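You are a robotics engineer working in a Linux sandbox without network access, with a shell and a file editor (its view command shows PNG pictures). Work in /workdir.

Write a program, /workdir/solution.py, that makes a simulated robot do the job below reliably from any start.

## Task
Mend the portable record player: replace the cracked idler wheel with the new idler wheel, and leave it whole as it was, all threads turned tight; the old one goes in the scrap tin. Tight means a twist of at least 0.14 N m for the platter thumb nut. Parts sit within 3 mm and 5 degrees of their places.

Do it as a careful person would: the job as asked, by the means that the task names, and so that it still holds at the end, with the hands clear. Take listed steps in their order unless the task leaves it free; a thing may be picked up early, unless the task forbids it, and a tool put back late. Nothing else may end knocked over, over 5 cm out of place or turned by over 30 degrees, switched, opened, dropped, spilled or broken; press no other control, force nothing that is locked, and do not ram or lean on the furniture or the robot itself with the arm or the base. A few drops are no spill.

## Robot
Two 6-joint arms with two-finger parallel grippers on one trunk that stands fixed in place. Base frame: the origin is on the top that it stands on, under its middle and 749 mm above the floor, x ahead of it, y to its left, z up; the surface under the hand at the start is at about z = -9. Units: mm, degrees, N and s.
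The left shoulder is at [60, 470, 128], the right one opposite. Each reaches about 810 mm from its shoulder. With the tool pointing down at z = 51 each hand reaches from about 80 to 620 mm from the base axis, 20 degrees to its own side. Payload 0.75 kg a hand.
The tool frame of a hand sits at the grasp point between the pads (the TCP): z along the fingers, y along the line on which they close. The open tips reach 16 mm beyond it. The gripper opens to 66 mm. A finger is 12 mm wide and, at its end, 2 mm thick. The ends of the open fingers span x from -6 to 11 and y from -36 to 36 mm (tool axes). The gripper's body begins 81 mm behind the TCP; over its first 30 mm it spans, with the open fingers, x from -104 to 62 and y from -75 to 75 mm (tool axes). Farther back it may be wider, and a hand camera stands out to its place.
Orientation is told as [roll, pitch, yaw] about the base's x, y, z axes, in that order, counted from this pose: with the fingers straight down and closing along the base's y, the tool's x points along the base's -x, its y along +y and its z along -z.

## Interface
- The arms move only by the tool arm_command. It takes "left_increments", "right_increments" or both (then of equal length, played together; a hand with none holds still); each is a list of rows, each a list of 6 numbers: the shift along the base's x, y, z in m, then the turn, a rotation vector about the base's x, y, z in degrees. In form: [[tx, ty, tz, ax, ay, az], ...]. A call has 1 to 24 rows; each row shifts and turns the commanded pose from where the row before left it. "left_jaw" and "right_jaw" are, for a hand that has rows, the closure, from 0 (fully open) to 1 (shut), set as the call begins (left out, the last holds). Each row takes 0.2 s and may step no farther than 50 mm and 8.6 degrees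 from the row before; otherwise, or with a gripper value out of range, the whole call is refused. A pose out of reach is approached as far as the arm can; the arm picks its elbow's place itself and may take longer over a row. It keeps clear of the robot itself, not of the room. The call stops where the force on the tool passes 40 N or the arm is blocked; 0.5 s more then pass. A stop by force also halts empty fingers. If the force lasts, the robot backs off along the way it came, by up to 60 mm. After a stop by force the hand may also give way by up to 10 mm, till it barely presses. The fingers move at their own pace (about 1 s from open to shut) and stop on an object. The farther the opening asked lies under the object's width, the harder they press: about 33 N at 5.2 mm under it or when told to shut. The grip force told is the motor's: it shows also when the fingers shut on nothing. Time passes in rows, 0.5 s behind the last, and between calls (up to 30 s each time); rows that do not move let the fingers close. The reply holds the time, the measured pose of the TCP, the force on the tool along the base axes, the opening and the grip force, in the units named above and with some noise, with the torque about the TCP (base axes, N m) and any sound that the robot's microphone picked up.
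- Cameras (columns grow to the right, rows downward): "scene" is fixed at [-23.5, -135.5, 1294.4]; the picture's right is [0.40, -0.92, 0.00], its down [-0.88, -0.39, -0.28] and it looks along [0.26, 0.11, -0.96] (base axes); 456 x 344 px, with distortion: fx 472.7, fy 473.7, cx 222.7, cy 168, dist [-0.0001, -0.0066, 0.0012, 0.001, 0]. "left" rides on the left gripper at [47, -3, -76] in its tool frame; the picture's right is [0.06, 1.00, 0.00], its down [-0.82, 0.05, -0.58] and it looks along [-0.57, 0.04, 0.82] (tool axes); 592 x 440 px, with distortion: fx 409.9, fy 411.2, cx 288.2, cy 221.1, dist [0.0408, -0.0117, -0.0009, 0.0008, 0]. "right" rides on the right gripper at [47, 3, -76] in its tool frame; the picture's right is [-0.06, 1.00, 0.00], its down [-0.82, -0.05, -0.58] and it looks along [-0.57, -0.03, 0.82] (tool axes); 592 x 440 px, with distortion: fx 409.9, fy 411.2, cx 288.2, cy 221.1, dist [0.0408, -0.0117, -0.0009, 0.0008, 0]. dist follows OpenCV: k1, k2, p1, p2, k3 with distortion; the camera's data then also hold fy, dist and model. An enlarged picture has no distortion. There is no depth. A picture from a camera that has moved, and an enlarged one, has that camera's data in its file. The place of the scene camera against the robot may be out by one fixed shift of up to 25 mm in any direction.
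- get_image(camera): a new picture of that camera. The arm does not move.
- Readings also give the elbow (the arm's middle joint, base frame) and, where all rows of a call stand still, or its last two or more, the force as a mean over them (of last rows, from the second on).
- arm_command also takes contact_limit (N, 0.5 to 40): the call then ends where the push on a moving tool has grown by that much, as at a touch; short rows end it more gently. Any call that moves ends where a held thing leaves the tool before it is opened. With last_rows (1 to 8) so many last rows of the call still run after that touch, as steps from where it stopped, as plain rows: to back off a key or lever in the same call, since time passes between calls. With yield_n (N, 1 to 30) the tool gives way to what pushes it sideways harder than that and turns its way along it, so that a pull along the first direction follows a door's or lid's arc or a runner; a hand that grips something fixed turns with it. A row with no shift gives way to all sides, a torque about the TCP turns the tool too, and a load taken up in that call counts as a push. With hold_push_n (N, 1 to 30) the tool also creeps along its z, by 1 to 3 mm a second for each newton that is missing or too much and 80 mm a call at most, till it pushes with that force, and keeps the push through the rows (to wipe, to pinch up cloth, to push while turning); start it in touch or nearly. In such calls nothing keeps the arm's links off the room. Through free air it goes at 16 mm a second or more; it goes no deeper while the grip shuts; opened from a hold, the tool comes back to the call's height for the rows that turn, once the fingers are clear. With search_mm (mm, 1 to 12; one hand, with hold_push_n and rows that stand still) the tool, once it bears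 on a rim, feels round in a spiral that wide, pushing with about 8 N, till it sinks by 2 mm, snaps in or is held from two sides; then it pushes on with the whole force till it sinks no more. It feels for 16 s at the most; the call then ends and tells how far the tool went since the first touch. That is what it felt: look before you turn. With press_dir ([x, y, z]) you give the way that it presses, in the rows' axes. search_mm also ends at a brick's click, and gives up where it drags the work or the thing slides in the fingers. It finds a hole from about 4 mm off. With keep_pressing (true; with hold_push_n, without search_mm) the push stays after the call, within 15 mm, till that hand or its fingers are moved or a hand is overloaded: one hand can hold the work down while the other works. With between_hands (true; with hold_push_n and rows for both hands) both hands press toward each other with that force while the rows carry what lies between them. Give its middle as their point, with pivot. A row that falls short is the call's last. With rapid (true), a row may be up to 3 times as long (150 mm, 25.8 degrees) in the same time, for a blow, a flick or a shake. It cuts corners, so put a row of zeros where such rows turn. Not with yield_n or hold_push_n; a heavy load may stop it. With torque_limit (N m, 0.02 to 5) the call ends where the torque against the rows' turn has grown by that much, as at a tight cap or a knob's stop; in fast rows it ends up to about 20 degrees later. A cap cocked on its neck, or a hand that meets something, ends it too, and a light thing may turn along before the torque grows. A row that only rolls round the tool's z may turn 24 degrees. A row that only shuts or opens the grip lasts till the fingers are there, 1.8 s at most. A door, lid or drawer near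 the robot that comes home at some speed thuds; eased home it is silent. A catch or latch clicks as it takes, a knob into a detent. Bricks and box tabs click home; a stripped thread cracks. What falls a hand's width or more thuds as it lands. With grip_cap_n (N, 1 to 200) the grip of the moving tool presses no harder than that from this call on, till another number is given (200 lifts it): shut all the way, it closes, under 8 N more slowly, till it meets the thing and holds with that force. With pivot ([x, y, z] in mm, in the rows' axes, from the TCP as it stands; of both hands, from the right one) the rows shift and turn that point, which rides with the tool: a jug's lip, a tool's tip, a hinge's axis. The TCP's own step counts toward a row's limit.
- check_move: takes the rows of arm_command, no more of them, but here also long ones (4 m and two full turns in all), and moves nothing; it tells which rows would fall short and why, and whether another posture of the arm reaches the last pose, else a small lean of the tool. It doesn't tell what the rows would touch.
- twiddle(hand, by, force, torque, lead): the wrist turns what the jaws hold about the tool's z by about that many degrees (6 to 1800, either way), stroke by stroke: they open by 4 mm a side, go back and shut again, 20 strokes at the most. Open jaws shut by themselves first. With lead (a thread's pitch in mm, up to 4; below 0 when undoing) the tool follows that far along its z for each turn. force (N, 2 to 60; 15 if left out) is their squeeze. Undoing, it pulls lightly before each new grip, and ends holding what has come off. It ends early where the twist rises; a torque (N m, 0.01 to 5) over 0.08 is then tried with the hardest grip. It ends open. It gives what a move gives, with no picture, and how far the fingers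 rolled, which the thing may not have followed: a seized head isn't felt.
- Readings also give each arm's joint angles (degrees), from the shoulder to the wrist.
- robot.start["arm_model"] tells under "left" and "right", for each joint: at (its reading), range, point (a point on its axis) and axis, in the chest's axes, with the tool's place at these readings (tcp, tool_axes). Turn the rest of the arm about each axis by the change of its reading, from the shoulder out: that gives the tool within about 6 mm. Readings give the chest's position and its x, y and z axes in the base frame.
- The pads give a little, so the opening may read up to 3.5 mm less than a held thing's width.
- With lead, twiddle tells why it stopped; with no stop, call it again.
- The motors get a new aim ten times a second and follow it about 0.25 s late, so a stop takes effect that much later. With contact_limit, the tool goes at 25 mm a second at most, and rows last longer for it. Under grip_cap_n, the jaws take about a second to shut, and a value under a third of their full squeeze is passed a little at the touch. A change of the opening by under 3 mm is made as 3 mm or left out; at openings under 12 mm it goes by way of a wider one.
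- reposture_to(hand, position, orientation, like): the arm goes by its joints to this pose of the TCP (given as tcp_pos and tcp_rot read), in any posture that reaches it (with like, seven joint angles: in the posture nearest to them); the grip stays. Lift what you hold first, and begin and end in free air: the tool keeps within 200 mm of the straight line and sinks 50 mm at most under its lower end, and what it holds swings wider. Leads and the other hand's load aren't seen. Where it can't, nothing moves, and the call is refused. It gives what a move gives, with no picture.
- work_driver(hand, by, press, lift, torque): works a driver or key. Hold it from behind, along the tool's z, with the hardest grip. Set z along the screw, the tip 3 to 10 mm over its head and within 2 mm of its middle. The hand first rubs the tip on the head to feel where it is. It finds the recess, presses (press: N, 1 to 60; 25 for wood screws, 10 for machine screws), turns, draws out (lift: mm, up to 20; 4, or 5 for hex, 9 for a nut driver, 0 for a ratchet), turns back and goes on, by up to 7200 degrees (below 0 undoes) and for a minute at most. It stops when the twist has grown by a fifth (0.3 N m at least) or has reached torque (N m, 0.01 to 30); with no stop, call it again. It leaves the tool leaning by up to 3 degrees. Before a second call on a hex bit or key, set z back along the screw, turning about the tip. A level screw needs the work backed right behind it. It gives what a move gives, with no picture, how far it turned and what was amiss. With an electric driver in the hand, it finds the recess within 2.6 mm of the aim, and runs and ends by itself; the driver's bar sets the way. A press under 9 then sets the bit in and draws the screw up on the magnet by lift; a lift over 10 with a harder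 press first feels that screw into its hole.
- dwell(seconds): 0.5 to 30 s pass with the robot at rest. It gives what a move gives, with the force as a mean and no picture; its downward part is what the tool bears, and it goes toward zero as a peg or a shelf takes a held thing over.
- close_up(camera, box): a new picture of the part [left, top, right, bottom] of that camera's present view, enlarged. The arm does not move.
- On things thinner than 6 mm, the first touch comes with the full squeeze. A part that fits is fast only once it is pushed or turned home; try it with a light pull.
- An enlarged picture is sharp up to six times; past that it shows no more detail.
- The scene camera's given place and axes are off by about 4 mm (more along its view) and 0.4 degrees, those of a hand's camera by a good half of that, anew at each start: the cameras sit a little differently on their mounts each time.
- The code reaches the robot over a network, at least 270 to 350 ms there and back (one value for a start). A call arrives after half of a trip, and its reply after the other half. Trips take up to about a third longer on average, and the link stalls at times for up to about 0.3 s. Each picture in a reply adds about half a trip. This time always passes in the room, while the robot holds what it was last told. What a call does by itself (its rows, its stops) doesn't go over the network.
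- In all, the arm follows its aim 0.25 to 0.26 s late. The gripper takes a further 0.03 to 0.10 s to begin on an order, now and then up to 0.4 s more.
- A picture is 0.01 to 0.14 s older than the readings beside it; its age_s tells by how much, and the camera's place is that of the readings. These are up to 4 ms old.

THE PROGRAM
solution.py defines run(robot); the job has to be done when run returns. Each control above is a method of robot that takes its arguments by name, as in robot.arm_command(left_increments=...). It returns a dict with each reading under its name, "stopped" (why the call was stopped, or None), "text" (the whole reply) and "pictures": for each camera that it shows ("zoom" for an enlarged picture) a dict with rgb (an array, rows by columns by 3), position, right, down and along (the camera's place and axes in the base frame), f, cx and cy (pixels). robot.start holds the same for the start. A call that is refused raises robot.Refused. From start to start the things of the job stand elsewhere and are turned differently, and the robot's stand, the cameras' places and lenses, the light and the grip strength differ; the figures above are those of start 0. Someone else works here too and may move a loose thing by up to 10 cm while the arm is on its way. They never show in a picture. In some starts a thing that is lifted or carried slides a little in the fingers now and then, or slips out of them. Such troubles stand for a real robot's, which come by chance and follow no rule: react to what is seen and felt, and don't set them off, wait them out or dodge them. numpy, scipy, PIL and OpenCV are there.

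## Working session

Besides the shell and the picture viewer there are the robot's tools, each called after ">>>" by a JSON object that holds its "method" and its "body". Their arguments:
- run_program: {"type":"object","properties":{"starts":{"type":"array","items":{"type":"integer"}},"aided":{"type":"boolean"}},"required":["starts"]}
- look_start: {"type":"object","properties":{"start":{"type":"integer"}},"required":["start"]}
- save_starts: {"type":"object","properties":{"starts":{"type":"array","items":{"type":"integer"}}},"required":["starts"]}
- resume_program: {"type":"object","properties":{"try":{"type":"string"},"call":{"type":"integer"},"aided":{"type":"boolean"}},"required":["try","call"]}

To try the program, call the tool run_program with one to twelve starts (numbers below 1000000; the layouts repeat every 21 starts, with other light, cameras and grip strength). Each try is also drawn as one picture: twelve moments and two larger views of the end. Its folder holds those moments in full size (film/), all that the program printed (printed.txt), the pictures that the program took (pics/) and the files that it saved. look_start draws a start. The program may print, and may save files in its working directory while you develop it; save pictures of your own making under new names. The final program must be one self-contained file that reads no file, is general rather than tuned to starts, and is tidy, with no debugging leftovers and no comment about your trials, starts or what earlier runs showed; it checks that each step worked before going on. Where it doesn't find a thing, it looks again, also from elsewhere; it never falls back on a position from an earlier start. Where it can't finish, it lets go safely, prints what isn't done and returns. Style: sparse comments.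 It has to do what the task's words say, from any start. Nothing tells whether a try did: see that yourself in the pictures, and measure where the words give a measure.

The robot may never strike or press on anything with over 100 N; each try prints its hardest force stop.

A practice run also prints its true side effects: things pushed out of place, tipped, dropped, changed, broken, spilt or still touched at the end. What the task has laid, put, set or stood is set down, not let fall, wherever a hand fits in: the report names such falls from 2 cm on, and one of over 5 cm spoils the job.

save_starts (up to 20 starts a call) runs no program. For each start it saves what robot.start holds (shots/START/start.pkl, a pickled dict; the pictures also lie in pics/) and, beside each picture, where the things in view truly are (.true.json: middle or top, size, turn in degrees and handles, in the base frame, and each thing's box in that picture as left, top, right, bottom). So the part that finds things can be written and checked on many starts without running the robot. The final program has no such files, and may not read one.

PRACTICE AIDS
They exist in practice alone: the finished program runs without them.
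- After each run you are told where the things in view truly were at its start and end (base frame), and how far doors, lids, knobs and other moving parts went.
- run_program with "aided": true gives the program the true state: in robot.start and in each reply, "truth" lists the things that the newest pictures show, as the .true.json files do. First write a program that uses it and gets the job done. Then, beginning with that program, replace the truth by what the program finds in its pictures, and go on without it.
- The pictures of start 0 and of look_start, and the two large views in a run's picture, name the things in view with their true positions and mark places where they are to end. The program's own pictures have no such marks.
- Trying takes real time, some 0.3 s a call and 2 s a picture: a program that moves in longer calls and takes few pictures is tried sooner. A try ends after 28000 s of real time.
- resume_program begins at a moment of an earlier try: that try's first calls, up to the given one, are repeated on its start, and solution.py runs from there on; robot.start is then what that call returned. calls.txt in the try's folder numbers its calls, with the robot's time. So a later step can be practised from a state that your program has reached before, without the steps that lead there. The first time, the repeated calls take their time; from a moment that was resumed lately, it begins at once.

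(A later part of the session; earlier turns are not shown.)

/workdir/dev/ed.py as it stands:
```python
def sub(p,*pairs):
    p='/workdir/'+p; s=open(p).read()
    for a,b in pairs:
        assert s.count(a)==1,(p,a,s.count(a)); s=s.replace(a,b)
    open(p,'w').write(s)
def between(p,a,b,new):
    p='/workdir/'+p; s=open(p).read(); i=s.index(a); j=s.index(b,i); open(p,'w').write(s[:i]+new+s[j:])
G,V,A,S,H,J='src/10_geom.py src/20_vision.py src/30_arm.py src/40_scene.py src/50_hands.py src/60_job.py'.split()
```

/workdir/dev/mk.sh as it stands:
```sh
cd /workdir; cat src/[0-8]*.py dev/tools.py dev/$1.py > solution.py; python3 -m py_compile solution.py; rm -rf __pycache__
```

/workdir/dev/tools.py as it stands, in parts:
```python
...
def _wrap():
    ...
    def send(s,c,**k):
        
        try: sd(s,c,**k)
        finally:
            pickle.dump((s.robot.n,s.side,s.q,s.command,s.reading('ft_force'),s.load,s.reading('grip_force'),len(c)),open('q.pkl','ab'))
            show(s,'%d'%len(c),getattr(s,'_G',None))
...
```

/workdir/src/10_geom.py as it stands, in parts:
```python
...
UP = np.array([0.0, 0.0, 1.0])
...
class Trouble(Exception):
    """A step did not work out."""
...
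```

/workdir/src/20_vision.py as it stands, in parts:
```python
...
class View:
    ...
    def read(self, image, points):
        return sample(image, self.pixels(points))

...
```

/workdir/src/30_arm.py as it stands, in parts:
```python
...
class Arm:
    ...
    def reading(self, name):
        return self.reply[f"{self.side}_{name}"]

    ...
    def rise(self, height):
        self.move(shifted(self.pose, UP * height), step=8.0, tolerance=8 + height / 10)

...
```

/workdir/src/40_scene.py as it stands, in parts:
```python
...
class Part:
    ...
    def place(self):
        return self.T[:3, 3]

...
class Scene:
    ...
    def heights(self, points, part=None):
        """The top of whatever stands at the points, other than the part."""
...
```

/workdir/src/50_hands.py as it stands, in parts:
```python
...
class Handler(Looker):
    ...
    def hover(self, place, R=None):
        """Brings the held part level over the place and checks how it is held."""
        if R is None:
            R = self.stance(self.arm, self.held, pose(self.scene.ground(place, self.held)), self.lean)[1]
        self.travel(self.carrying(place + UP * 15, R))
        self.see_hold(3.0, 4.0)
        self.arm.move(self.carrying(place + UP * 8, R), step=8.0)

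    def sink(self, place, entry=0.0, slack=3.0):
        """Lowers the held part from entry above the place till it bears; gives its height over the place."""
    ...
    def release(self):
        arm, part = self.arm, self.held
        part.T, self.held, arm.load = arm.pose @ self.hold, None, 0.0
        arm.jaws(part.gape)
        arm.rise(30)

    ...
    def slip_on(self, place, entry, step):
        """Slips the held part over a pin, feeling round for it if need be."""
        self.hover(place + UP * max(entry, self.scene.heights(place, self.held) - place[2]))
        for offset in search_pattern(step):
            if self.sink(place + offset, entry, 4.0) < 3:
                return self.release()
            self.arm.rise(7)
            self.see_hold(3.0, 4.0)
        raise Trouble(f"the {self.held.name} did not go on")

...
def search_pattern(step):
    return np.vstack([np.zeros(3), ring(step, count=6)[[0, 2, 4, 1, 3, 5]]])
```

```bash
cd /workdir && awk '$1>=277 && $1<=336 && $2=="l"' runs/024_start118/o.txt | cut -c1-190; echo; awk '$1>=448 && $1<=472 && $2=="l"' runs/024_start118/o.txt | cut -c1-190
```

```text
277 l 3 470.6 [327.7 256.9 155.6] err [-2.5  2.1 -1.4] [ 0.2 -0.1  0. ] qe [-0.05 -1.8  -1.52 -0.03  0.62  0.06] [-0.1, 0.7, -11.3] -0.06 37.4 33.2
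278 l 8 473.1 [361.5  51.7 155. ] err [-1.8 -0.5 -3.9] [ 0.4  0.7 -0.3] qe [ 0.09 -0.75 -0.53 -0.11 -0.06 -0.07] [-12.5, 18.4, -8.8] 0.02 37.4 33.2
280 l 2 474.9 [364.8  50.9 150.4] err [ 1.4 -1.4 -1.5] [0.2 0.1 0.1] qe [-0.13 -3.87  1.13 -0.19 -0.79  0.19] [14.0, -22.3, 2.8] 0.0 37.4 33.5
281 l 4 476.6 [363.1  53.7 136.7]  qe [-0.08 -3.46  0.59 -0.18 -0.67 -0.02] [14.2, -20.4, 0.4] -0.03 37.4 33.2
282 l 1 477.7 [363.2  53.5 136.4]  qe [-0.03 -3.16  0.19 -0.18 -0.46  0.01] [13.7, -20.6, 1.6] -0.01 37.4 32.9
283 l 1 478.7 [363.3  53.5 136.4]  qe [ 0.02 -2.95 -0.07 -0.18 -0.41  0.07] [4.5, -6.7, -5.3] 0.01 37.4 32.8
284 l 1 479.8 [363.3  53.5 136.4]  qe [ 0.08 -2.74 -0.34 -0.18 -0.36  0.13] [4.1, -5.8, -4.9] -0.02 37.4 32.6
285 l 1 480.9 [364.1  52.9 137.6]  qe [ 0.16 -2.49 -0.43 -0.17 -0.22  0.  ] [-4.5, 7.0, -9.8] -0.03 37.4 32.9
286 l 1 481.9 [363.8  52.6 137.7]  qe [ 0.19 -2.45 -0.16 -0.17 -0.54  0.04] [-0.3, 1.7, -5.5] -0.02 37.4 32.8
287 l 1 483.0 [363.5  51.8 137.7]  qe [ 0.16 -2.34  0.   -0.16 -0.61 -0.01] [4.7, -6.0, -1.6] 0.01 37.4 33.2
288 l 1 484.1 [364.   50.7 137.7]  qe [ 0.12 -2.4   0.48 -0.14 -0.73 -0.06] [7.1, -10.6, 0.7] 0.04 37.4 32.6
289 l 1 485.2 [363.   50.7 134.7]  qe [ 0.   -2.61  0.64 -0.15 -0.78 -0.  ] [11.2, -15.7, 2.1] 0.02 37.4 33.0
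290 l 1 486.2 [363.   50.8 133.2]  qe [-0.08 -2.65  0.8  -0.14 -0.8  -0.11] [11.7, -17.8, 6.1] 0.06 37.4 32.8
291 l 1 487.3 [362.9  50.9 133.3]  qe [-0.18 -2.38  0.74 -0.11 -0.6  -0.14] [10.9, -17.0, 8.2] 0.04 37.4 33.3
292 l 1 488.4 [362.8  51.  133.3]  qe [-0.27 -2.17  0.76 -0.1  -0.53 -0.16] [10.5, -16.6, 8.2] 0.09 37.4 33.0
293 l 1 489.4 [362.7  51.1 133.3]  qe [-0.32 -1.86  0.6  -0.18 -0.27 -0.14] [11.4, -19.6, 8.6] 0.06 37.4 32.7
294 l 1 490.5 [362.7  51.1 133.4]  qe [-0.   -1.61 -0.39  0.01  0.16 -0.01] [5.4, -7.5, 2.8] 0.0 37.4 33.3
295 l 2 491.8 [360.8  53.5 137.9] err [-2.   2.4 -2.4] [ 0.5  0.4 -0.1] qe [-0.01 -3.01 -1.29 -0.03  0.12  0.06] [-0.9, 0.3, -10.6] 0.03 37.4 33.0
297 l 1 493.4 [363.6  52.4 142.9]  qe [-0.05 -2.33 -1.13  0.    0.09  0.02] [-4.6, 5.2, -9.8] 0.01 37.4 33.0
298 l 2 494.7 [365.5  50.6 143.4]  qe [-0.07 -2.19  0.03 -0.07 -0.5  -0.02] [6.0, -9.3, 0.9] 0.06 37.4 32.6
299 l 2 495.9 [365.6  50.6 135.7]  qe [-0.13 -2.5   0.5  -0.06 -0.56 -0.06] [8.7, -13.8, 2.2] 0.01 37.4 32.6
300 l 1 497.0 [365.   51.5 133.4]  qe [-0.18 -2.89  0.72 -0.06 -0.69 -0.12] [11.4, -17.7, 4.5] 0.03 37.4 32.7
301 l 1 498.0 [364.9  51.6 133.4]  qe [-0.21 -2.75  0.87 -0.15 -0.67 -0.15] [11.9, -19.3, 6.0] 0.02 37.4 32.6
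302 l 1 499.1 [364.7  52.3 133.5]  qe [-0.24 -2.54  0.91 -0.13 -0.72 -0.21] [12.1, -19.5, 5.7] 0.05 37.4 33.1
303 l 1 500.2 [364.6  52.5 133.6]  qe [-0.28 -2.26  0.82 -0.12 -0.61 -0.27] [11.0, -18.0, 5.8] 0.07 37.4 33.3
304 l 1 501.2 [364.5  52.6 133.6]  qe [-0.32 -1.95  0.68 -0.1  -0.48 -0.34] [11.2, -16.9, 8.3] 0.02 37.4 33.3
305 l 1 502.3 [364.5  52.7 133.6]  qe [-0.31 -1.72  0.66 -0.19 -0.49 -0.33] [8.8, -16.0, 9.0] 0.05 37.4 32.9
306 l 1 503.4 [364.5  52.7 133.7]  qe [ 0.   -1.68 -0.26 -0.01  0.01  0.1 ] [-0.6, 0.1, 0.1] 0.01 37.4 33.1
307 l 2 504.6 [363.9  53.2 139.6] err [-0.7  0.5 -1. ] [0.3 0.3 0. ] qe [-0.02 -3.29 -0.55 -0.03 -0.04  0.06] [-1.9, 2.9, -9.8] -0.03 37.4 33.6
309 l 2 506.4 [363.3  53.8 140.1]  qe [ 0.06 -3.5   0.58 -0.02 -0.76  0.12] [14.3, -19.3, 1.5] 0.02 37.4 33.1
310 l 2 507.7 [361.9  56.2 136.4]  qe [ 0.14 -3.28  0.3  -0.03 -0.7   0.25] [13.8, -18.6, 0.6] -0.04 37.4 33.6
311 l 1 508.8 [361.7  56.3 136. ]  qe [ 0.19 -3.13  0.06 -0.03 -0.51  0.29] [13.3, -18.9, 0.0] 0.04 37.4 32.7
312 l 1 509.9 [360.7  55.3 135.8]  qe [ 0.09 -3.13  0.04 -0.02 -0.49  0.19] [9.4, -13.8, -2.3] -0.03 37.4 32.9
313 l 1 510.9 [360.7  55.3 135.8]  qe [ 0.04 -3.11  0.   -0.02 -0.48  0.14] [8.1, -12.2, -1.9] -0.03 37.4 32.8
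314 l 1 512.0 [360.7  55.3 135.8]  qe [-0.01 -3.09 -0.03 -0.01 -0.46  0.09] [8.9, -12.9, -1.6] -0.03 37.4 33.1
315 l 1 513.0 [360.7  55.3 135.8]  qe [-0.06 -3.07 -0.07 -0.01 -0.45  0.04] [11.6, -16.1, -0.5] -0.04 37.4 33.2
316 l 1 514.1 [361.4  54.9 135.8]  qe [-0.08 -3.03  0.24  0.   -0.59  0.  ] [12.0, -18.2, 1.8] 0.03 37.4 33.6
317 l 1 515.2 [361.3  55.2 133.8]  qe [-0.1  -3.07  0.31  0.01 -0.62 -0.03] [12.3, -17.9, 0.9] 0.04 37.4 33.0
318 l 1 516.2 [360.8  55.1 132.5]  qe [-0.17 -2.76 -0.1   0.03 -0.13 -0.06] [13.0, -19.2, 2.0] -0.02 37.4 32.2
319 l 1 517.3 [361.   54.9 132.2]  qe [-0.22 -2.73  0.16  0.04 -0.31 -0.12] [12.3, -16.9, 1.9] 0.05 37.4 33.6
320 l 1 518.4 [360.9  54.9 132.2]  qe [-0.28 -2.51  0.16  0.06 -0.23 -0.21] [12.1, -19.4, 4.4] 0.02 37.4 33.0
321 l 1 519.4 [361.2  54.9 131.1]  qe [-0.28 -2.42  0.17 -0.03 -0.13 -0.21] [9.9, -16.5, 1.3] 0.02 37.4 32.8
322 l 1 520.5 [361.5  54.8 129.7]  qe [-0.3  -2.54  0.49 -0.02 -0.32 -0.24] [11.5, -18.9, 2.4] 0.0 37.4 33.3
323 l 1 521.5 [361.5  54.8 127.9]  qe [-0.29 -2.51  0.45 -0.11 -0.12 -0.23] [12.1, -18.2, 2.0] -0.01 37.4 33.5
324 l 1 522.6 [361.5  54.7 126.9]  qe [-0.32 -2.54  0.7  -0.1  -0.23 -0.28] [13.7, -20.2, 3.4] 0.03 37.4 32.7
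325 l 1 523.7 [361.4  54.8 126.9]  qe [-0.35 -2.36  0.77 -0.08 -0.17 -0.34] [12.4, -20.1, 4.7] 0.02 37.4 33.3
326 l 1 524.8 [361.4  54.9 126.8]  qe [-0.37 -2.18  0.81 -0.06 -0.1  -0.39] [12.0, -19.8, 7.2] 0.05 37.4 32.7
327 l 1 525.8 [361.4  54.9 126.8]  qe [-0.39 -1.98  0.84 -0.07 -0.02 -0.23] [11.1, -19.5, 6.4] 0.03 37.4 33.1
328 l 1 526.9 [361.3  55.1 126.8]  qe [-0.42 -1.76  0.84 -0.05  0.06 -0.29] [13.7, -20.6, 8.2] 0.01 37.4 32.9
329 l 1 527.9 [361.4  55.1 125.3]  qe [-0.44 -1.68  0.79 -0.03  0.23 -0.34] [12.0, -19.9, 4.4] 0.03 37.4 32.9
330 l 1 529.0 [361.4  55.  123. ]  qe [-0.46 -1.72  0.78 -0.03  0.38 -0.28] [14.6, -22.6, 6.0] 0.02 37.4 33.1
331 l 1 530.1 [361.4  55.1 122.8]  qe [-0.44 -1.5   0.73 -0.12  0.52 -0.26] [15.8, -25.7, 8.5] 0.03 37.4 32.8
332 l 1 531.1 [361.4  55.1 122.8]  qe [-0.46 -1.36  0.87 -0.11  0.44 -0.3 ] [14.6, -24.7, 10.1] -0.01 37.4 33.1
333 l 1 532.2 [361.3  55.  122.7]  qe [-0.02 -1.62 -0.38  0.01  0.17 -0.03] [3.5, -4.0, -1.5] -0.04 37.4 32.7
334 l 2 533.5 [360.9  55.  125.9] err [-0.3 -0.  -3.8] [ 0.2  0.1 -0. ] qe [-0.04 -3.34 -0.99 -0.01  0.67 -0.01] [2.7, -4.3, -12.7] -0.04 37.4 32.8
336 l 2 535.3 [360.3  56.  137.5] err [-0.8  0.7 -2.5] [ 0.2  0.3 -0.1] qe [-0.02 -3.19 -0.95 -0.04  0.34  0.03] [-1.0, -0.3, -10.5] 0.04 37.4 33.5

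448 l 8 670.0 [361.8  58.6 154.8] err [-0.9  5.3 -4.3] [0.4 0.  0.1] qe [ 0.36  0.73 -3.12  0.04  1.48 -0.21] [-11.8, 16.6, -8.0] -0.01 37.4 33.0
450 l 2 671.8 [362.1  52.5 153.5] err [-0.5 -0.7  1.5] [-0.2 -0.3 -0.2] qe [ 0.03  0.05 -0.88  0.33  0.04  0.34] [0.6, -0.9, 1.8] -0.01 37.4 33.0
451 l 5 673.7 [362.7  51.  136.6]  qe [-0.04 -0.45  0.06  0.25 -0.31  0.12] [2.2, -3.5, 3.4] 0.03 37.4 32.8
452 l 1 674.8 [362.1  52.7 131.6]  qe [-0.12 -0.79 -0.21  0.34 -0.1   0.01] [4.8, -5.7, 4.2] -0.03 37.4 32.9
453 l 1 675.8 [361.7  52.6 130.1]  qe [-0.21 -0.8  -0.09  0.34 -0.21 -0.1 ] [3.7, -6.6, 3.4] 0.01 37.4 33.2
454 l 1 676.9 [362.   53.6 126.9]  qe [-0.2  -0.71 -0.48  0.35  0.09 -0.13] [4.2, -8.0, 2.2] 0.01 37.4 32.8
455 l 1 677.9 [361.8  53.3 125.2]  qe [-0.26 -0.66 -0.5   0.35  0.07 -0.2 ] [5.3, -7.3, 3.2] 0.04 37.4 32.8
456 l 1 679.0 [362.   53.1 125.2]  qe [-0.26 -0.55 -0.31  0.25 -0.13 -0.19] [2.5, -2.8, 2.1] 0.0 37.4 33.0
457 l 1 680.1 [362.1  53.6 122.5]  qe [-0.26 -0.48 -0.56  0.26  0.05 -0.22] [5.4, -7.4, 2.8] 0.02 37.4 32.9
458 l 1 681.1 [362.1  53.7 120.4]  qe [-0.26 -0.32 -0.85  0.26  0.28 -0.25] [4.1, -6.3, 3.5] 0.01 37.4 33.4
459 l 1 682.2 [362.6  53.5 119.6]  qe [-0.24 -0.23 -0.77  0.27  0.22 -0.24] [1.0, -2.3, 2.8] 0.03 37.4 32.7
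460 l 1 683.2 [362.3  53.6 117.5]  qe [-0.25 -0.25 -0.75  0.27  0.12 -0.26] [3.4, -5.7, 3.5] 0.0 37.4 32.7
461 l 1 684.3 [362.2  53.5 115.6]  qe [-0.26 -0.13 -0.95  0.27  0.29 -0.2 ] [3.4, -6.1, 3.1] 0.01 37.4 32.9
462 l 1 685.4 [362.4  53.3 115.6]  qe [-0.27 -0.01 -0.76  0.28  0.09 -0.22] [2.0, -2.2, 3.5] 0.01 37.4 32.9
463 l 1 686.4 [362.1  53.6 113.2]  qe [-0.29  0.06 -0.97  0.28  0.22 -0.26] [2.9, -3.9, 3.2] -0.04 37.4 32.2
464 l 1 687.5 [362.6  53.5 111.6]  qe [-0.26 -0.02 -0.74  0.28 -0.02 -0.23] [-1.2, -0.7, 1.7] 0.02 37.4 32.9
465 l 1 688.6 [362.9  52.9 110.7]  qe [-0.25 -0.06 -0.47  0.28 -0.15 -0.24] [0.6, -2.0, 2.9] -0.02 37.4 32.8
466 l 1 689.7 [362.6  52.8 108.7]  qe [-0.24 -0.07 -0.48  0.19 -0.04 -0.23] [1.1, -3.1, 3.2] 0.0 37.4 32.8
467 l 1 690.8 [362.3  53.8 104.5]  qe [-0.21 -0.25 -0.59  0.18 -0.04 -0.23] [2.7, -4.2, 3.6] 0.01 37.4 33.5
468 l 1 691.9 [362.6  53.5 104.4]  qe [-0.2  -0.12 -0.44  0.19 -0.22 -0.22] [2.2, -3.6, 3.4] 0.04 37.4 32.6
469 l 1 692.9 [362.8  53.1 104.5]  qe [-0.19 -0.06 -0.15  0.19 -0.47 -0.12] [3.8, -7.3, 12.1] 0.06 37.4 32.9
470 l 1 694.0 [362.8  53.  104.4]  qe [-0.01 -1.71 -0.23  0.    0.   -0.01] [12.1, -16.5, 5.3] 0.01 37.4 33.0
471 l 4 695.9 [362.3  53.6 103.1]  qe [-0.01 -1.73 -0.43 -0.01  0.03 -0.01] [10.6, -16.3, 2.5] 0.02 52.5 0.1
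472 l 4 697.5 [360.8  55.6 131.3] err [-1.5  2.  -1.7] [ 0.1  0.1 -0. ] qe [-0.   -2.08 -1.77 -0.04  0.85  0.03] [-0.5, 1.1, -7.8] -0.02 52.5 0.1
```

```bash
cd /workdir && awk '/put the platter back/{p=1} /screw the thumb/{p=0} p' runs/024_start111/o.txt | cut -c1-190 | sed -n '14,110p'
```

```text
< prepare ('left', 0)
> locate_works left
266 l 8 457.6 [343.7 120.6 149.1] err [-1.5  1.3 -1.1] [0.  0.3 0.1] qe [ 0.2  -0.01 -1.22 -0.01  0.44 -0.3 ] [-7.3, 9.5, -3.2] 0.0 65.8 0.1
267 look left
     fit COLLAR [375.3  77.2  70.2] d [0.4 0.3 0.1] tilt 0.0 share 1.00
     fit CAPSTAN [347.6 121.6  70.1] d [-0.7 -0.5  0. ] tilt 0.0 share 0.70
> pick platter left 0
268 l 8 460.8 [366.4 287.3  71.9] err [-0.3 -0.   0.9] [ 0.3 -0.  -0.4] qe [-0.33 -1.9   0.26  0.09 -0.58 -0.16] [9.6, -6.3, 0.3] 0.06 65.8 0.0
269 l 4 462.6 [366.8 288.6  71.5]  qe [-0.01 -1.81  0.06 -0.14 -0.36  0.26] [9.2, -6.6, -1.4] -0.05 52.8 0.1
270 look left
     fit PLATTER [364.1 289.1   6.2] d [-0.   0.2  0.2] tilt 0.0 share 0.99
271 l 3 464.8 [368.  287.8  67.7]  qe [ 0.05 -0.78  0.08 -0.06 -0.31  0.26] [4.0, -3.1, 3.2] -0.02 52.8 0.0
272 l 2 466.1 [368.2 288.1  64.8]  qe [ 0.22 -0.28  0.18 -0.08 -0.41  0.42] [1.4, -0.7, 4.5] -0.04 52.8 0.0
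273 l 1 467.2 [366.7 287.9  61.2]  qe [ 0.2  -0.14 -0.01 -0.07 -0.26  0.28] [1.6, -0.3, 4.5] 0.02 52.8 0.1
274 l 2 468.4 [366.9 287.4  57.1]  qe [ 0.17 -0.1   0.02 -0.07 -0.23  0.25] [0.8, 0.5, 4.8] 0.02 52.8 0.0
275 l 2 469.7 [365.7 287.7  52.8]  qe [ 0.11  0.07 -0.18 -0.05 -0.21  0.17] [0.9, -0.6, 5.1] 0.05 52.8 0.0
276 l 2 471.0 [367.  287.   48.4]  qe [ 0.08 -0.06  0.02 -0.04 -0.28  0.12] [0.9, -1.1, 5.2] 0.06 52.8 0.1
277 l 2 472.2 [366.7 287.1  44. ]  qe [ 0.03 -0.06  0.04 -0.04 -0.29  0.15] [1.2, -0.2, 4.2] 0.04 52.8 0.1
278 l 1 473.4 [366.7 287.4  42.2]  qe [ 0.03 -0.04  0.05 -0.03 -0.32  0.14] [1.8, -0.9, 5.0] 0.03 52.8 0.0
279 l 1 474.4 [366.6 287.1  40.2]  qe [-0.04 -0.14  0.02 -0.03 -0.19  0.07] [1.2, -0.7, 5.0] 0.03 52.8 0.0
280 l 4 476.5 [366.7 287.2  39.8]  qe [-0.01 -0.14 -0.08 -0.03  0.    0.1 ] [1.7, -2.1, 8.2] -0.02 35.9 32.9
> see_hold 0.2 0.5
281 look left
     fit PLATTER [363.9 289.    6.3] d [-0.3 -0.1 -0. ] tilt 0.1 share 0.90
< hold platter [ 4.5 -0.1 33.4] [-1.8  0.1] lean 0 true tilt 0
282 l 8 479.6 [365.9 288.1  86.8] err [-0.9  0.8  0.5] [ 0.2  0.2 -0. ] qe [-0.04 -2.25 -0.68  0.11 -0.02  0.05] [0.3, 0.1, -9.9] 0.01 35.9 32.1
283 l 3 481.1 [364.4 288.8 160.5] err [-1.5  0.7  0.7] [-0.  -0.1 -0.2] qe [-0.07 -1.96 -0.99  0.1   0.35 -0.07] [1.6, -0.2, -8.9] -0.03 35.9 32.8
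284 l 9 483.8 [375.6  75.9 156.7] err [-1.9  1.3 -5. ] [ 0.4  0.4 -0. ] qe [ 0.12 -0.24 -1.63  0.15  0.65 -0.27] [-10.6, 12.5, -6.1] 0.02 35.9 32.8
> see_hold 3.0 4.0
285 look left
     fit PLATTER [374.   77.8 123.2] d [ 0. -0. -0.] tilt 0.5 share 0.91
< hold platter [ 4.5 -0.1 33.5] [-1.7  0.2] lean 0 true tilt 0
286 l 2 485.7 [378.   74.7 154. ] err [ 0.6  0.2 -0.7] [0.  0.  0.1] qe [-0.1  -3.16  0.15 -0.21 -0.26  0.23] [12.1, -16.9, 0.9] -0.04 35.9 33.2
> sink [375.3  77.2  73.1] 29.0 4.0
287 l 4 487.4 [376.7  76.2 139.5]  qe [-0.11 -2.73 -0.43 -0.1  -0.01  0.06] [10.7, -15.1, -0.6] -0.01 35.9 33.5
288 l 1 488.5 [376.7  76.2 139.3]  qe [-0.07 -2.44 -0.81 -0.1   0.08  0.1 ] [6.0, -7.3, -3.7] 0.02 35.9 32.7
289 l 1 489.5 [376.7  76.3 139.4]  qe [-0.03 -2.13 -1.21 -0.1   0.16  0.04] [-0.8, 1.4, -6.5] -0.02 35.9 32.5
290 l 1 490.6 [377.7  75.4 140.7]  qe [ 0.03 -1.93 -1.17 -0.11  0.12  0.11] [-2.2, 3.4, -7.3] -0.02 35.9 32.7
291 l 1 491.8 [378.   75.1 140.8]  qe [ 0.09 -1.82 -0.95 -0.11 -0.1   0.07] [0.3, 0.6, -4.3] -0.01 35.9 32.5
292 l 1 492.9 [378.1  74.6 140.8]  qe [ 0.12 -1.63 -0.88 -0.11 -0.06 -0.01] [0.5, -0.3, -3.1] 0.01 35.9 33.2
293 l 1 494.0 [379.1  73.6 140.6]  qe [ 0.19 -1.66 -0.49 -0.12 -0.03  0.05] [7.4, -8.9, 1.2] 0.0 35.9 33.1
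294 l 1 495.1 [378.5  73.3 138. ]  qe [ 0.17 -1.92 -0.16 -0.12 -0.09  0.02] [7.0, -9.9, 0.7] 0.02 35.9 32.4
295 l 1 496.2 [378.1  73.7 136. ]  qe [ 0.16 -2.05  0.06 -0.12 -0.18  0.01] [10.9, -12.5, 4.4] 0.01 35.9 32.7
296 l 1 497.3 [378.   73.9 136. ]  qe [ 0.16 -1.73 -0.11 -0.13  0.16 -0.  ] [12.1, -14.2, 4.5] 0.0 35.9 32.3
297 l 1 498.4 [377.9  74.  136. ]  qe [ 0.16 -1.63  0.11 -0.13  0.05 -0.  ] [11.1, -13.1, 6.0] -0.03 35.9 32.8
298 l 1 499.4 [377.9  74.1 136.1]  qe [ 0.17 -1.45  0.19 -0.13  0.08 -0.  ] [10.1, -13.8, 6.9] 0.01 35.9 32.4
299 l 1 500.5 [377.6  74.5 136.2]  qe [ 0.18 -1.15  0.1  -0.14  0.19 -0.  ] [10.2, -12.5, 8.1] 0.02 35.9 32.8
300 l 1 501.6 [377.5  74.6 136.2]  qe [ 0.18 -1.02  0.26 -0.14 -0.01 -0.  ] [9.3, -11.2, 9.6] 0.0 35.9 32.3
301 l 1 502.8 [377.5  74.6 136.2]  qe [ 0.   -1.59 -0.38 -0.    0.15 -0.  ] [8.6, -12.0, 6.1] -0.01 35.9 32.5
< sink 29.53747037784274
302 l 2 504.0 [376.4  76.2 143. ] err [-1.1  1.6 -0.2] [ 0.2  0.1 -0. ] qe [ 0.01 -2.79 -1.15 -0.    0.31  0.04] [1.3, -2.2, -8.6] -0.05 35.9 32.8
> see_hold 3.0 4.0
303 look left
     fit PLATTER [375.2  77.3 110.5] d [-0.1  0.1 -0. ] tilt 2.4 share 0.91
< hold platter [ 4.5 -0.1 33.5] [-1.7  0.1] lean 0 true tilt 2
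> sink [377.3  77.2  73.1] 29.0 4.0
304 l 2 505.9 [377.7  75.5 144.3]  qe [-0.04 -2.46 -0.46 -0.01 -0.31 -0.02] [4.8, -6.9, -3.2] 0.02 35.9 32.6
305 l 2 507.2 [379.1  74.  143.6]  qe [-0.12 -2.28  0.13  0.09 -0.47 -0.13] [8.7, -10.3, 0.9] 0.01 35.9 32.9
306 l 2 508.4 [378.8  75.5 136.7]  qe [-0.09 -2.43 -0.04  0.1  -0.35 -0.11] [9.3, -12.9, 0.7] 0.05 35.9 32.8
307 l 1 509.5 [379.2  75.  136.6]  qe [-0.08 -2.4   0.27  0.09 -0.49 -0.11] [9.1, -12.2, 0.1] -0.02 35.9 32.7
308 l 1 510.6 [379.   75.3 136.4]  qe [-0.06 -2.18  0.23  0.08 -0.37  0.01] [9.3, -14.1, 4.6] 0.02 35.9 32.6
309 l 1 511.6 [378.9  75.4 136.4]  qe [-0.05 -1.87  0.08  0.07 -0.14  0.01] [10.7, -12.8, 4.8] -0.01 35.9 33.5
310 l 1 512.7 [378.9  75.5 136.4]  qe [-0.02 -1.7   0.18  0.07 -0.2   0.03] [10.1, -11.2, 6.2] -0.02 35.9 32.8
311 l 1 513.8 [378.8  75.5 136.4]  qe [-0.02 -1.6   0.39  0.06 -0.41  0.04] [9.0, -10.9, 7.5] -0.01 35.9 32.3
312 l 1 515.0 [378.9  75.6 136.4]  qe [ 0.01 -1.41  0.45  0.06 -0.47  0.05] [8.0, -11.8, 7.4] 0.0 35.9 32.5
313 l 1 516.0 [378.9  75.6 136.5]  qe [ 0.02 -1.22  0.54  0.05 -0.54  0.07] [7.3, -9.8, 9.2] 0.03 35.9 32.7
314 l 1 517.1 [378.8  75.7 136.5]  qe [-0.   -1.56 -0.43 -0.    0.17 -0.  ] [8.3, -11.4, 4.7] 0.01 35.9 32.2
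< sink 29.686870687878983
315 l 2 518.4 [377.4  76.8 143.5] err [-1.3  1.1 -0. ] [ 0.2  0.1 -0. ] qe [-0.04 -2.86 -0.99  0.    0.22 -0.02] [0.4, -0.9, -9.1] -0.01 35.9 32.1
> see_hold 3.0 4.0
316 look left
     fit PLATTER [376.8  77.3 110. ] d [-0.  0. -0.] tilt 4.6 share 0.91
< hold platter [ 4.5 -0.1 33.5] [-1.7  0.1] lean 0 true tilt 5
> sink [374.3  79.   73.1] 29.0 4.0
317 l 2 520.5 [377.7  76.5 143.2]  qe [ 0.04 -3.07  0.2  -0.01 -0.45  0.06] [11.7, -14.4, -0.7] 0.0 35.9 32.9
318 l 2 521.7 [375.9  78.5 139.2]  qe [ 0.12 -2.97  0.1  -0.02 -0.46  0.12] [11.7, -14.6, -0.9] -0.04 35.9 32.9
319 l 1 522.8 [375.7  78.6 138.9]  qe [ 0.19 -3.    0.16 -0.02 -0.48  0.09] [11.0, -13.5, -0.9] -0.01 35.9 32.6
320 l 1 524.0 [375.4  78.6 138.6]  qe [ 0.24 -3.01  0.13 -0.02 -0.44  0.14] [11.2, -13.8, -0.9] -0.05 35.9 32.8
321 l 1 525.1 [374.6  78.2 138.7]  qe [ 0.19 -2.99  0.11 -0.02 -0.45  0.1 ] [11.5, -12.1, -0.3] 0.0 35.9 32.4
322 l 1 526.1 [374.3  78.2 137.2]  qe [ 0.15 -2.85 -0.02 -0.01 -0.35  0.05] [10.9, -14.7, -1.1] -0.03 35.9 32.6
323 l 1 527.2 [374.4  78.1 136. ]  qe [ 0.12 -2.75 -0.04 -0.01 -0.34  0.01] [10.6, -13.3, -0.4] -0.01 35.9 32.5
324 l 1 528.3 [374.4  78.1 135.8]  qe [ 0.09 -2.54 -0.05 -0.01 -0.34 -0.03] [11.2, -12.7, 1.5] -0.01 35.9 32.0
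325 l 1 529.3 [374.4  78.2 135.8]  qe [ 0.06 -2.3  -0.07 -0.01 -0.36 -0.06] [9.2, -11.7, 2.3] 0.02 35.9 32.9
326 l 1 530.4 [374.4  78.2 135.9]  qe [ 0.03 -2.06 -0.08 -0.   -0.39 -0.1 ] [9.1, -11.4, 3.9] 0.02 35.9 32.7
327 l 1 531.5 [374.8  77.6 135.4]  qe [-0.01 -1.99  0.08 -0.   -0.42 -0.14] [7.3, -8.6, 0.2] 0.01 35.9 32.7
328 l 1 532.6 [375.2  77.3 133.9]  qe [-0.03 -1.93  0.06  0.   -0.16 -0.17] [8.9, -11.3, 0.4] 0.0 35.9 32.7
329 l 1 533.9 [375.3  77.  131.3]  qe [-0.06 -2.09  0.18 -0.01 -0.02 -0.11] [11.1, -13.1, 1.4] 0.03 35.9 32.8
330 l 1 535.0 [375.2  76.9 129.8]  qe [-0.11 -2.05  0.19 -0.    0.23 -0.17] [12.1, -16.8, 2.5] 0.01 35.9 32.7
331 l 1 536.1 [375.2  77.  129.8]  qe [-0.14 -1.95  0.39 -0.    0.23 -0.21] [13.4, -16.1, 3.6] 0.06 35.9 32.3
332 l 1 537.2 [375.1  77.1 129.7]  qe [-0.17 -1.82  0.52 -0.01  0.27 -0.15] [12.7, -17.0, 5.2] 0.0 35.9 32.6
333 l 1 538.2 [375.   77.2 129.7]  qe [-0.21 -1.61  0.53 -0.01  0.45 -0.2 ] [13.5, -18.2, 5.1] 0.0 35.9 32.2
334 l 1 539.3 [374.9  77.3 129.7]  qe [-0.25 -1.44  0.62 -0.01  0.5  -0.25] [12.4, -18.5, 6.6] 0.02 35.9 32.4
335 l 1 540.4 [375.   77.4 129.7]  qe [-0.28 -1.33  0.81 -0.01  0.39 -0.28] [13.4, -16.9, 8.3] 0.06 35.9 32.5
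336 l 1 541.4 [374.9  77.5 129.7]  qe [-0.31 -1.07  0.73 -0.02  0.61 -0.22] [14.1, -19.7, 7.5] 0.04 35.9 32.3
337 l 1 542.5 [374.9  77.7 129.7]  qe [-0.33 -0.93  0.88 -0.02  0.53 -0.25] [13.1, -18.5, 10.1] 0.04 35.9 33.1
338 l 1 543.6 [374.8  77.7 129.8]  qe [-0.01 -1.51 -0.5  -0.    0.31 -0.01] [-1.2, 1.5, -5.9] -0.01 35.9 32.5
< sink 22.852962649799696
```

```bash
cd /workdir && python3 - <<'E'
exec(open('/workdir/dev/ed.py').read())
sub('dev/tools.py',("s.reading('grip_force'),len(c)),open","s.reading('grip_force'),len(c),s.reading('ft_torque')),open"))
between(H,"        self.hover(place + UP * max(entry","        raise Trouble(f\"the {self.held.name} did not go on",'''        above = place + UP * max(entry, self.scene.heights(place, self.held) - place[2])
        for offset in search_pattern(step):
            self.hover(above + offset)
            left = self.sink(place + offset, entry, 4.0)
            if left < 3:
                return self.release()
            self.arm.rise(entry + 7 - left)
''')
E
grep -n KEEP runs/024_start118/o.txt runs/024_start111/o.txt | grep k8; grep -rn "qs(" dev/*.py | head; ls dev; sed -i "s/^RESUME=.*/RESUME='024_start118\/k8'/" dev/x7.py; sh dev/mk.sh x7
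```

```text
runs/024_start118/o.txt:396:KEEP k8 251
runs/024_start111/o.txt:384:KEEP k8 259
dev/h.py:33:def qs(d):
a1.py
a2.pkl
a2.py
a3.py
a4.py
a5.py
a6.py
a7.py
a8.py
arm.py
b1.py
b2.py
b3.py
b4.py
b5.py
base.py
e1.py
e2.py
e3.py
e4.py
e5.py
ed.py
f1.py
f2.py
f3.py
f4.py
f5.py
h.py
holds.py
meas.py
mk.sh
mont.py
sum.sh
tools.py
tr.py
vis.py
x1.py
x2.py
x3.py
x4.py
x5.py
x6.py
x7.py
x8.py
```

>>> {"method": "resume_program", "body": {"try": "024_start118", "call": 251, "aided": true}}

```text
start 118: the program ran to its end; ended at 729 s after 170 calls; force stops 0; side effects: none; picture: runs/025_start118/film.png
truly, at the start (base frame, mm): portable record player middle [359.0, 21.0, 57.0], turned -75.0 degrees; new idler wheel middle [297.0, -245.0, 15.0], turned -94.0 degrees; turntable platter middle [358.0, 57.0, 86.0], turned -75.0 degrees; platter thumb nut middle [358.0, 57.0, 109.0], turned -75.0 degrees; phono scrap top [430.0, -291.0, 7.0], turned -93.0 degrees; record player project board middle [369.0, -8.0, 5.0], turned -93.0 degrees; scrap tin middle [430.0, -291.0, 14.0], turned -93.0 degrees; record player leaflet middle [651.0, 24.0, 127.0], turned -92.0 degrees
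truly, at the end (base frame, mm): portable record player middle [359.0, 21.0, 57.0], turned -75.0 degrees; turntable platter middle [358.0, 56.0, 86.0], turned -73.0 degrees; platter thumb nut middle [358.0, 57.0, 109.0], turned 144.0 degrees; cracked idler wheel middle [437.0, -287.0, 11.0], turned -117.0 degrees; phono scrap top [431.0, -291.0, 7.0], turned -93.0 degrees; scrap tin middle [431.0, -291.0, 14.0], turned -93.0 degrees
DONE
```

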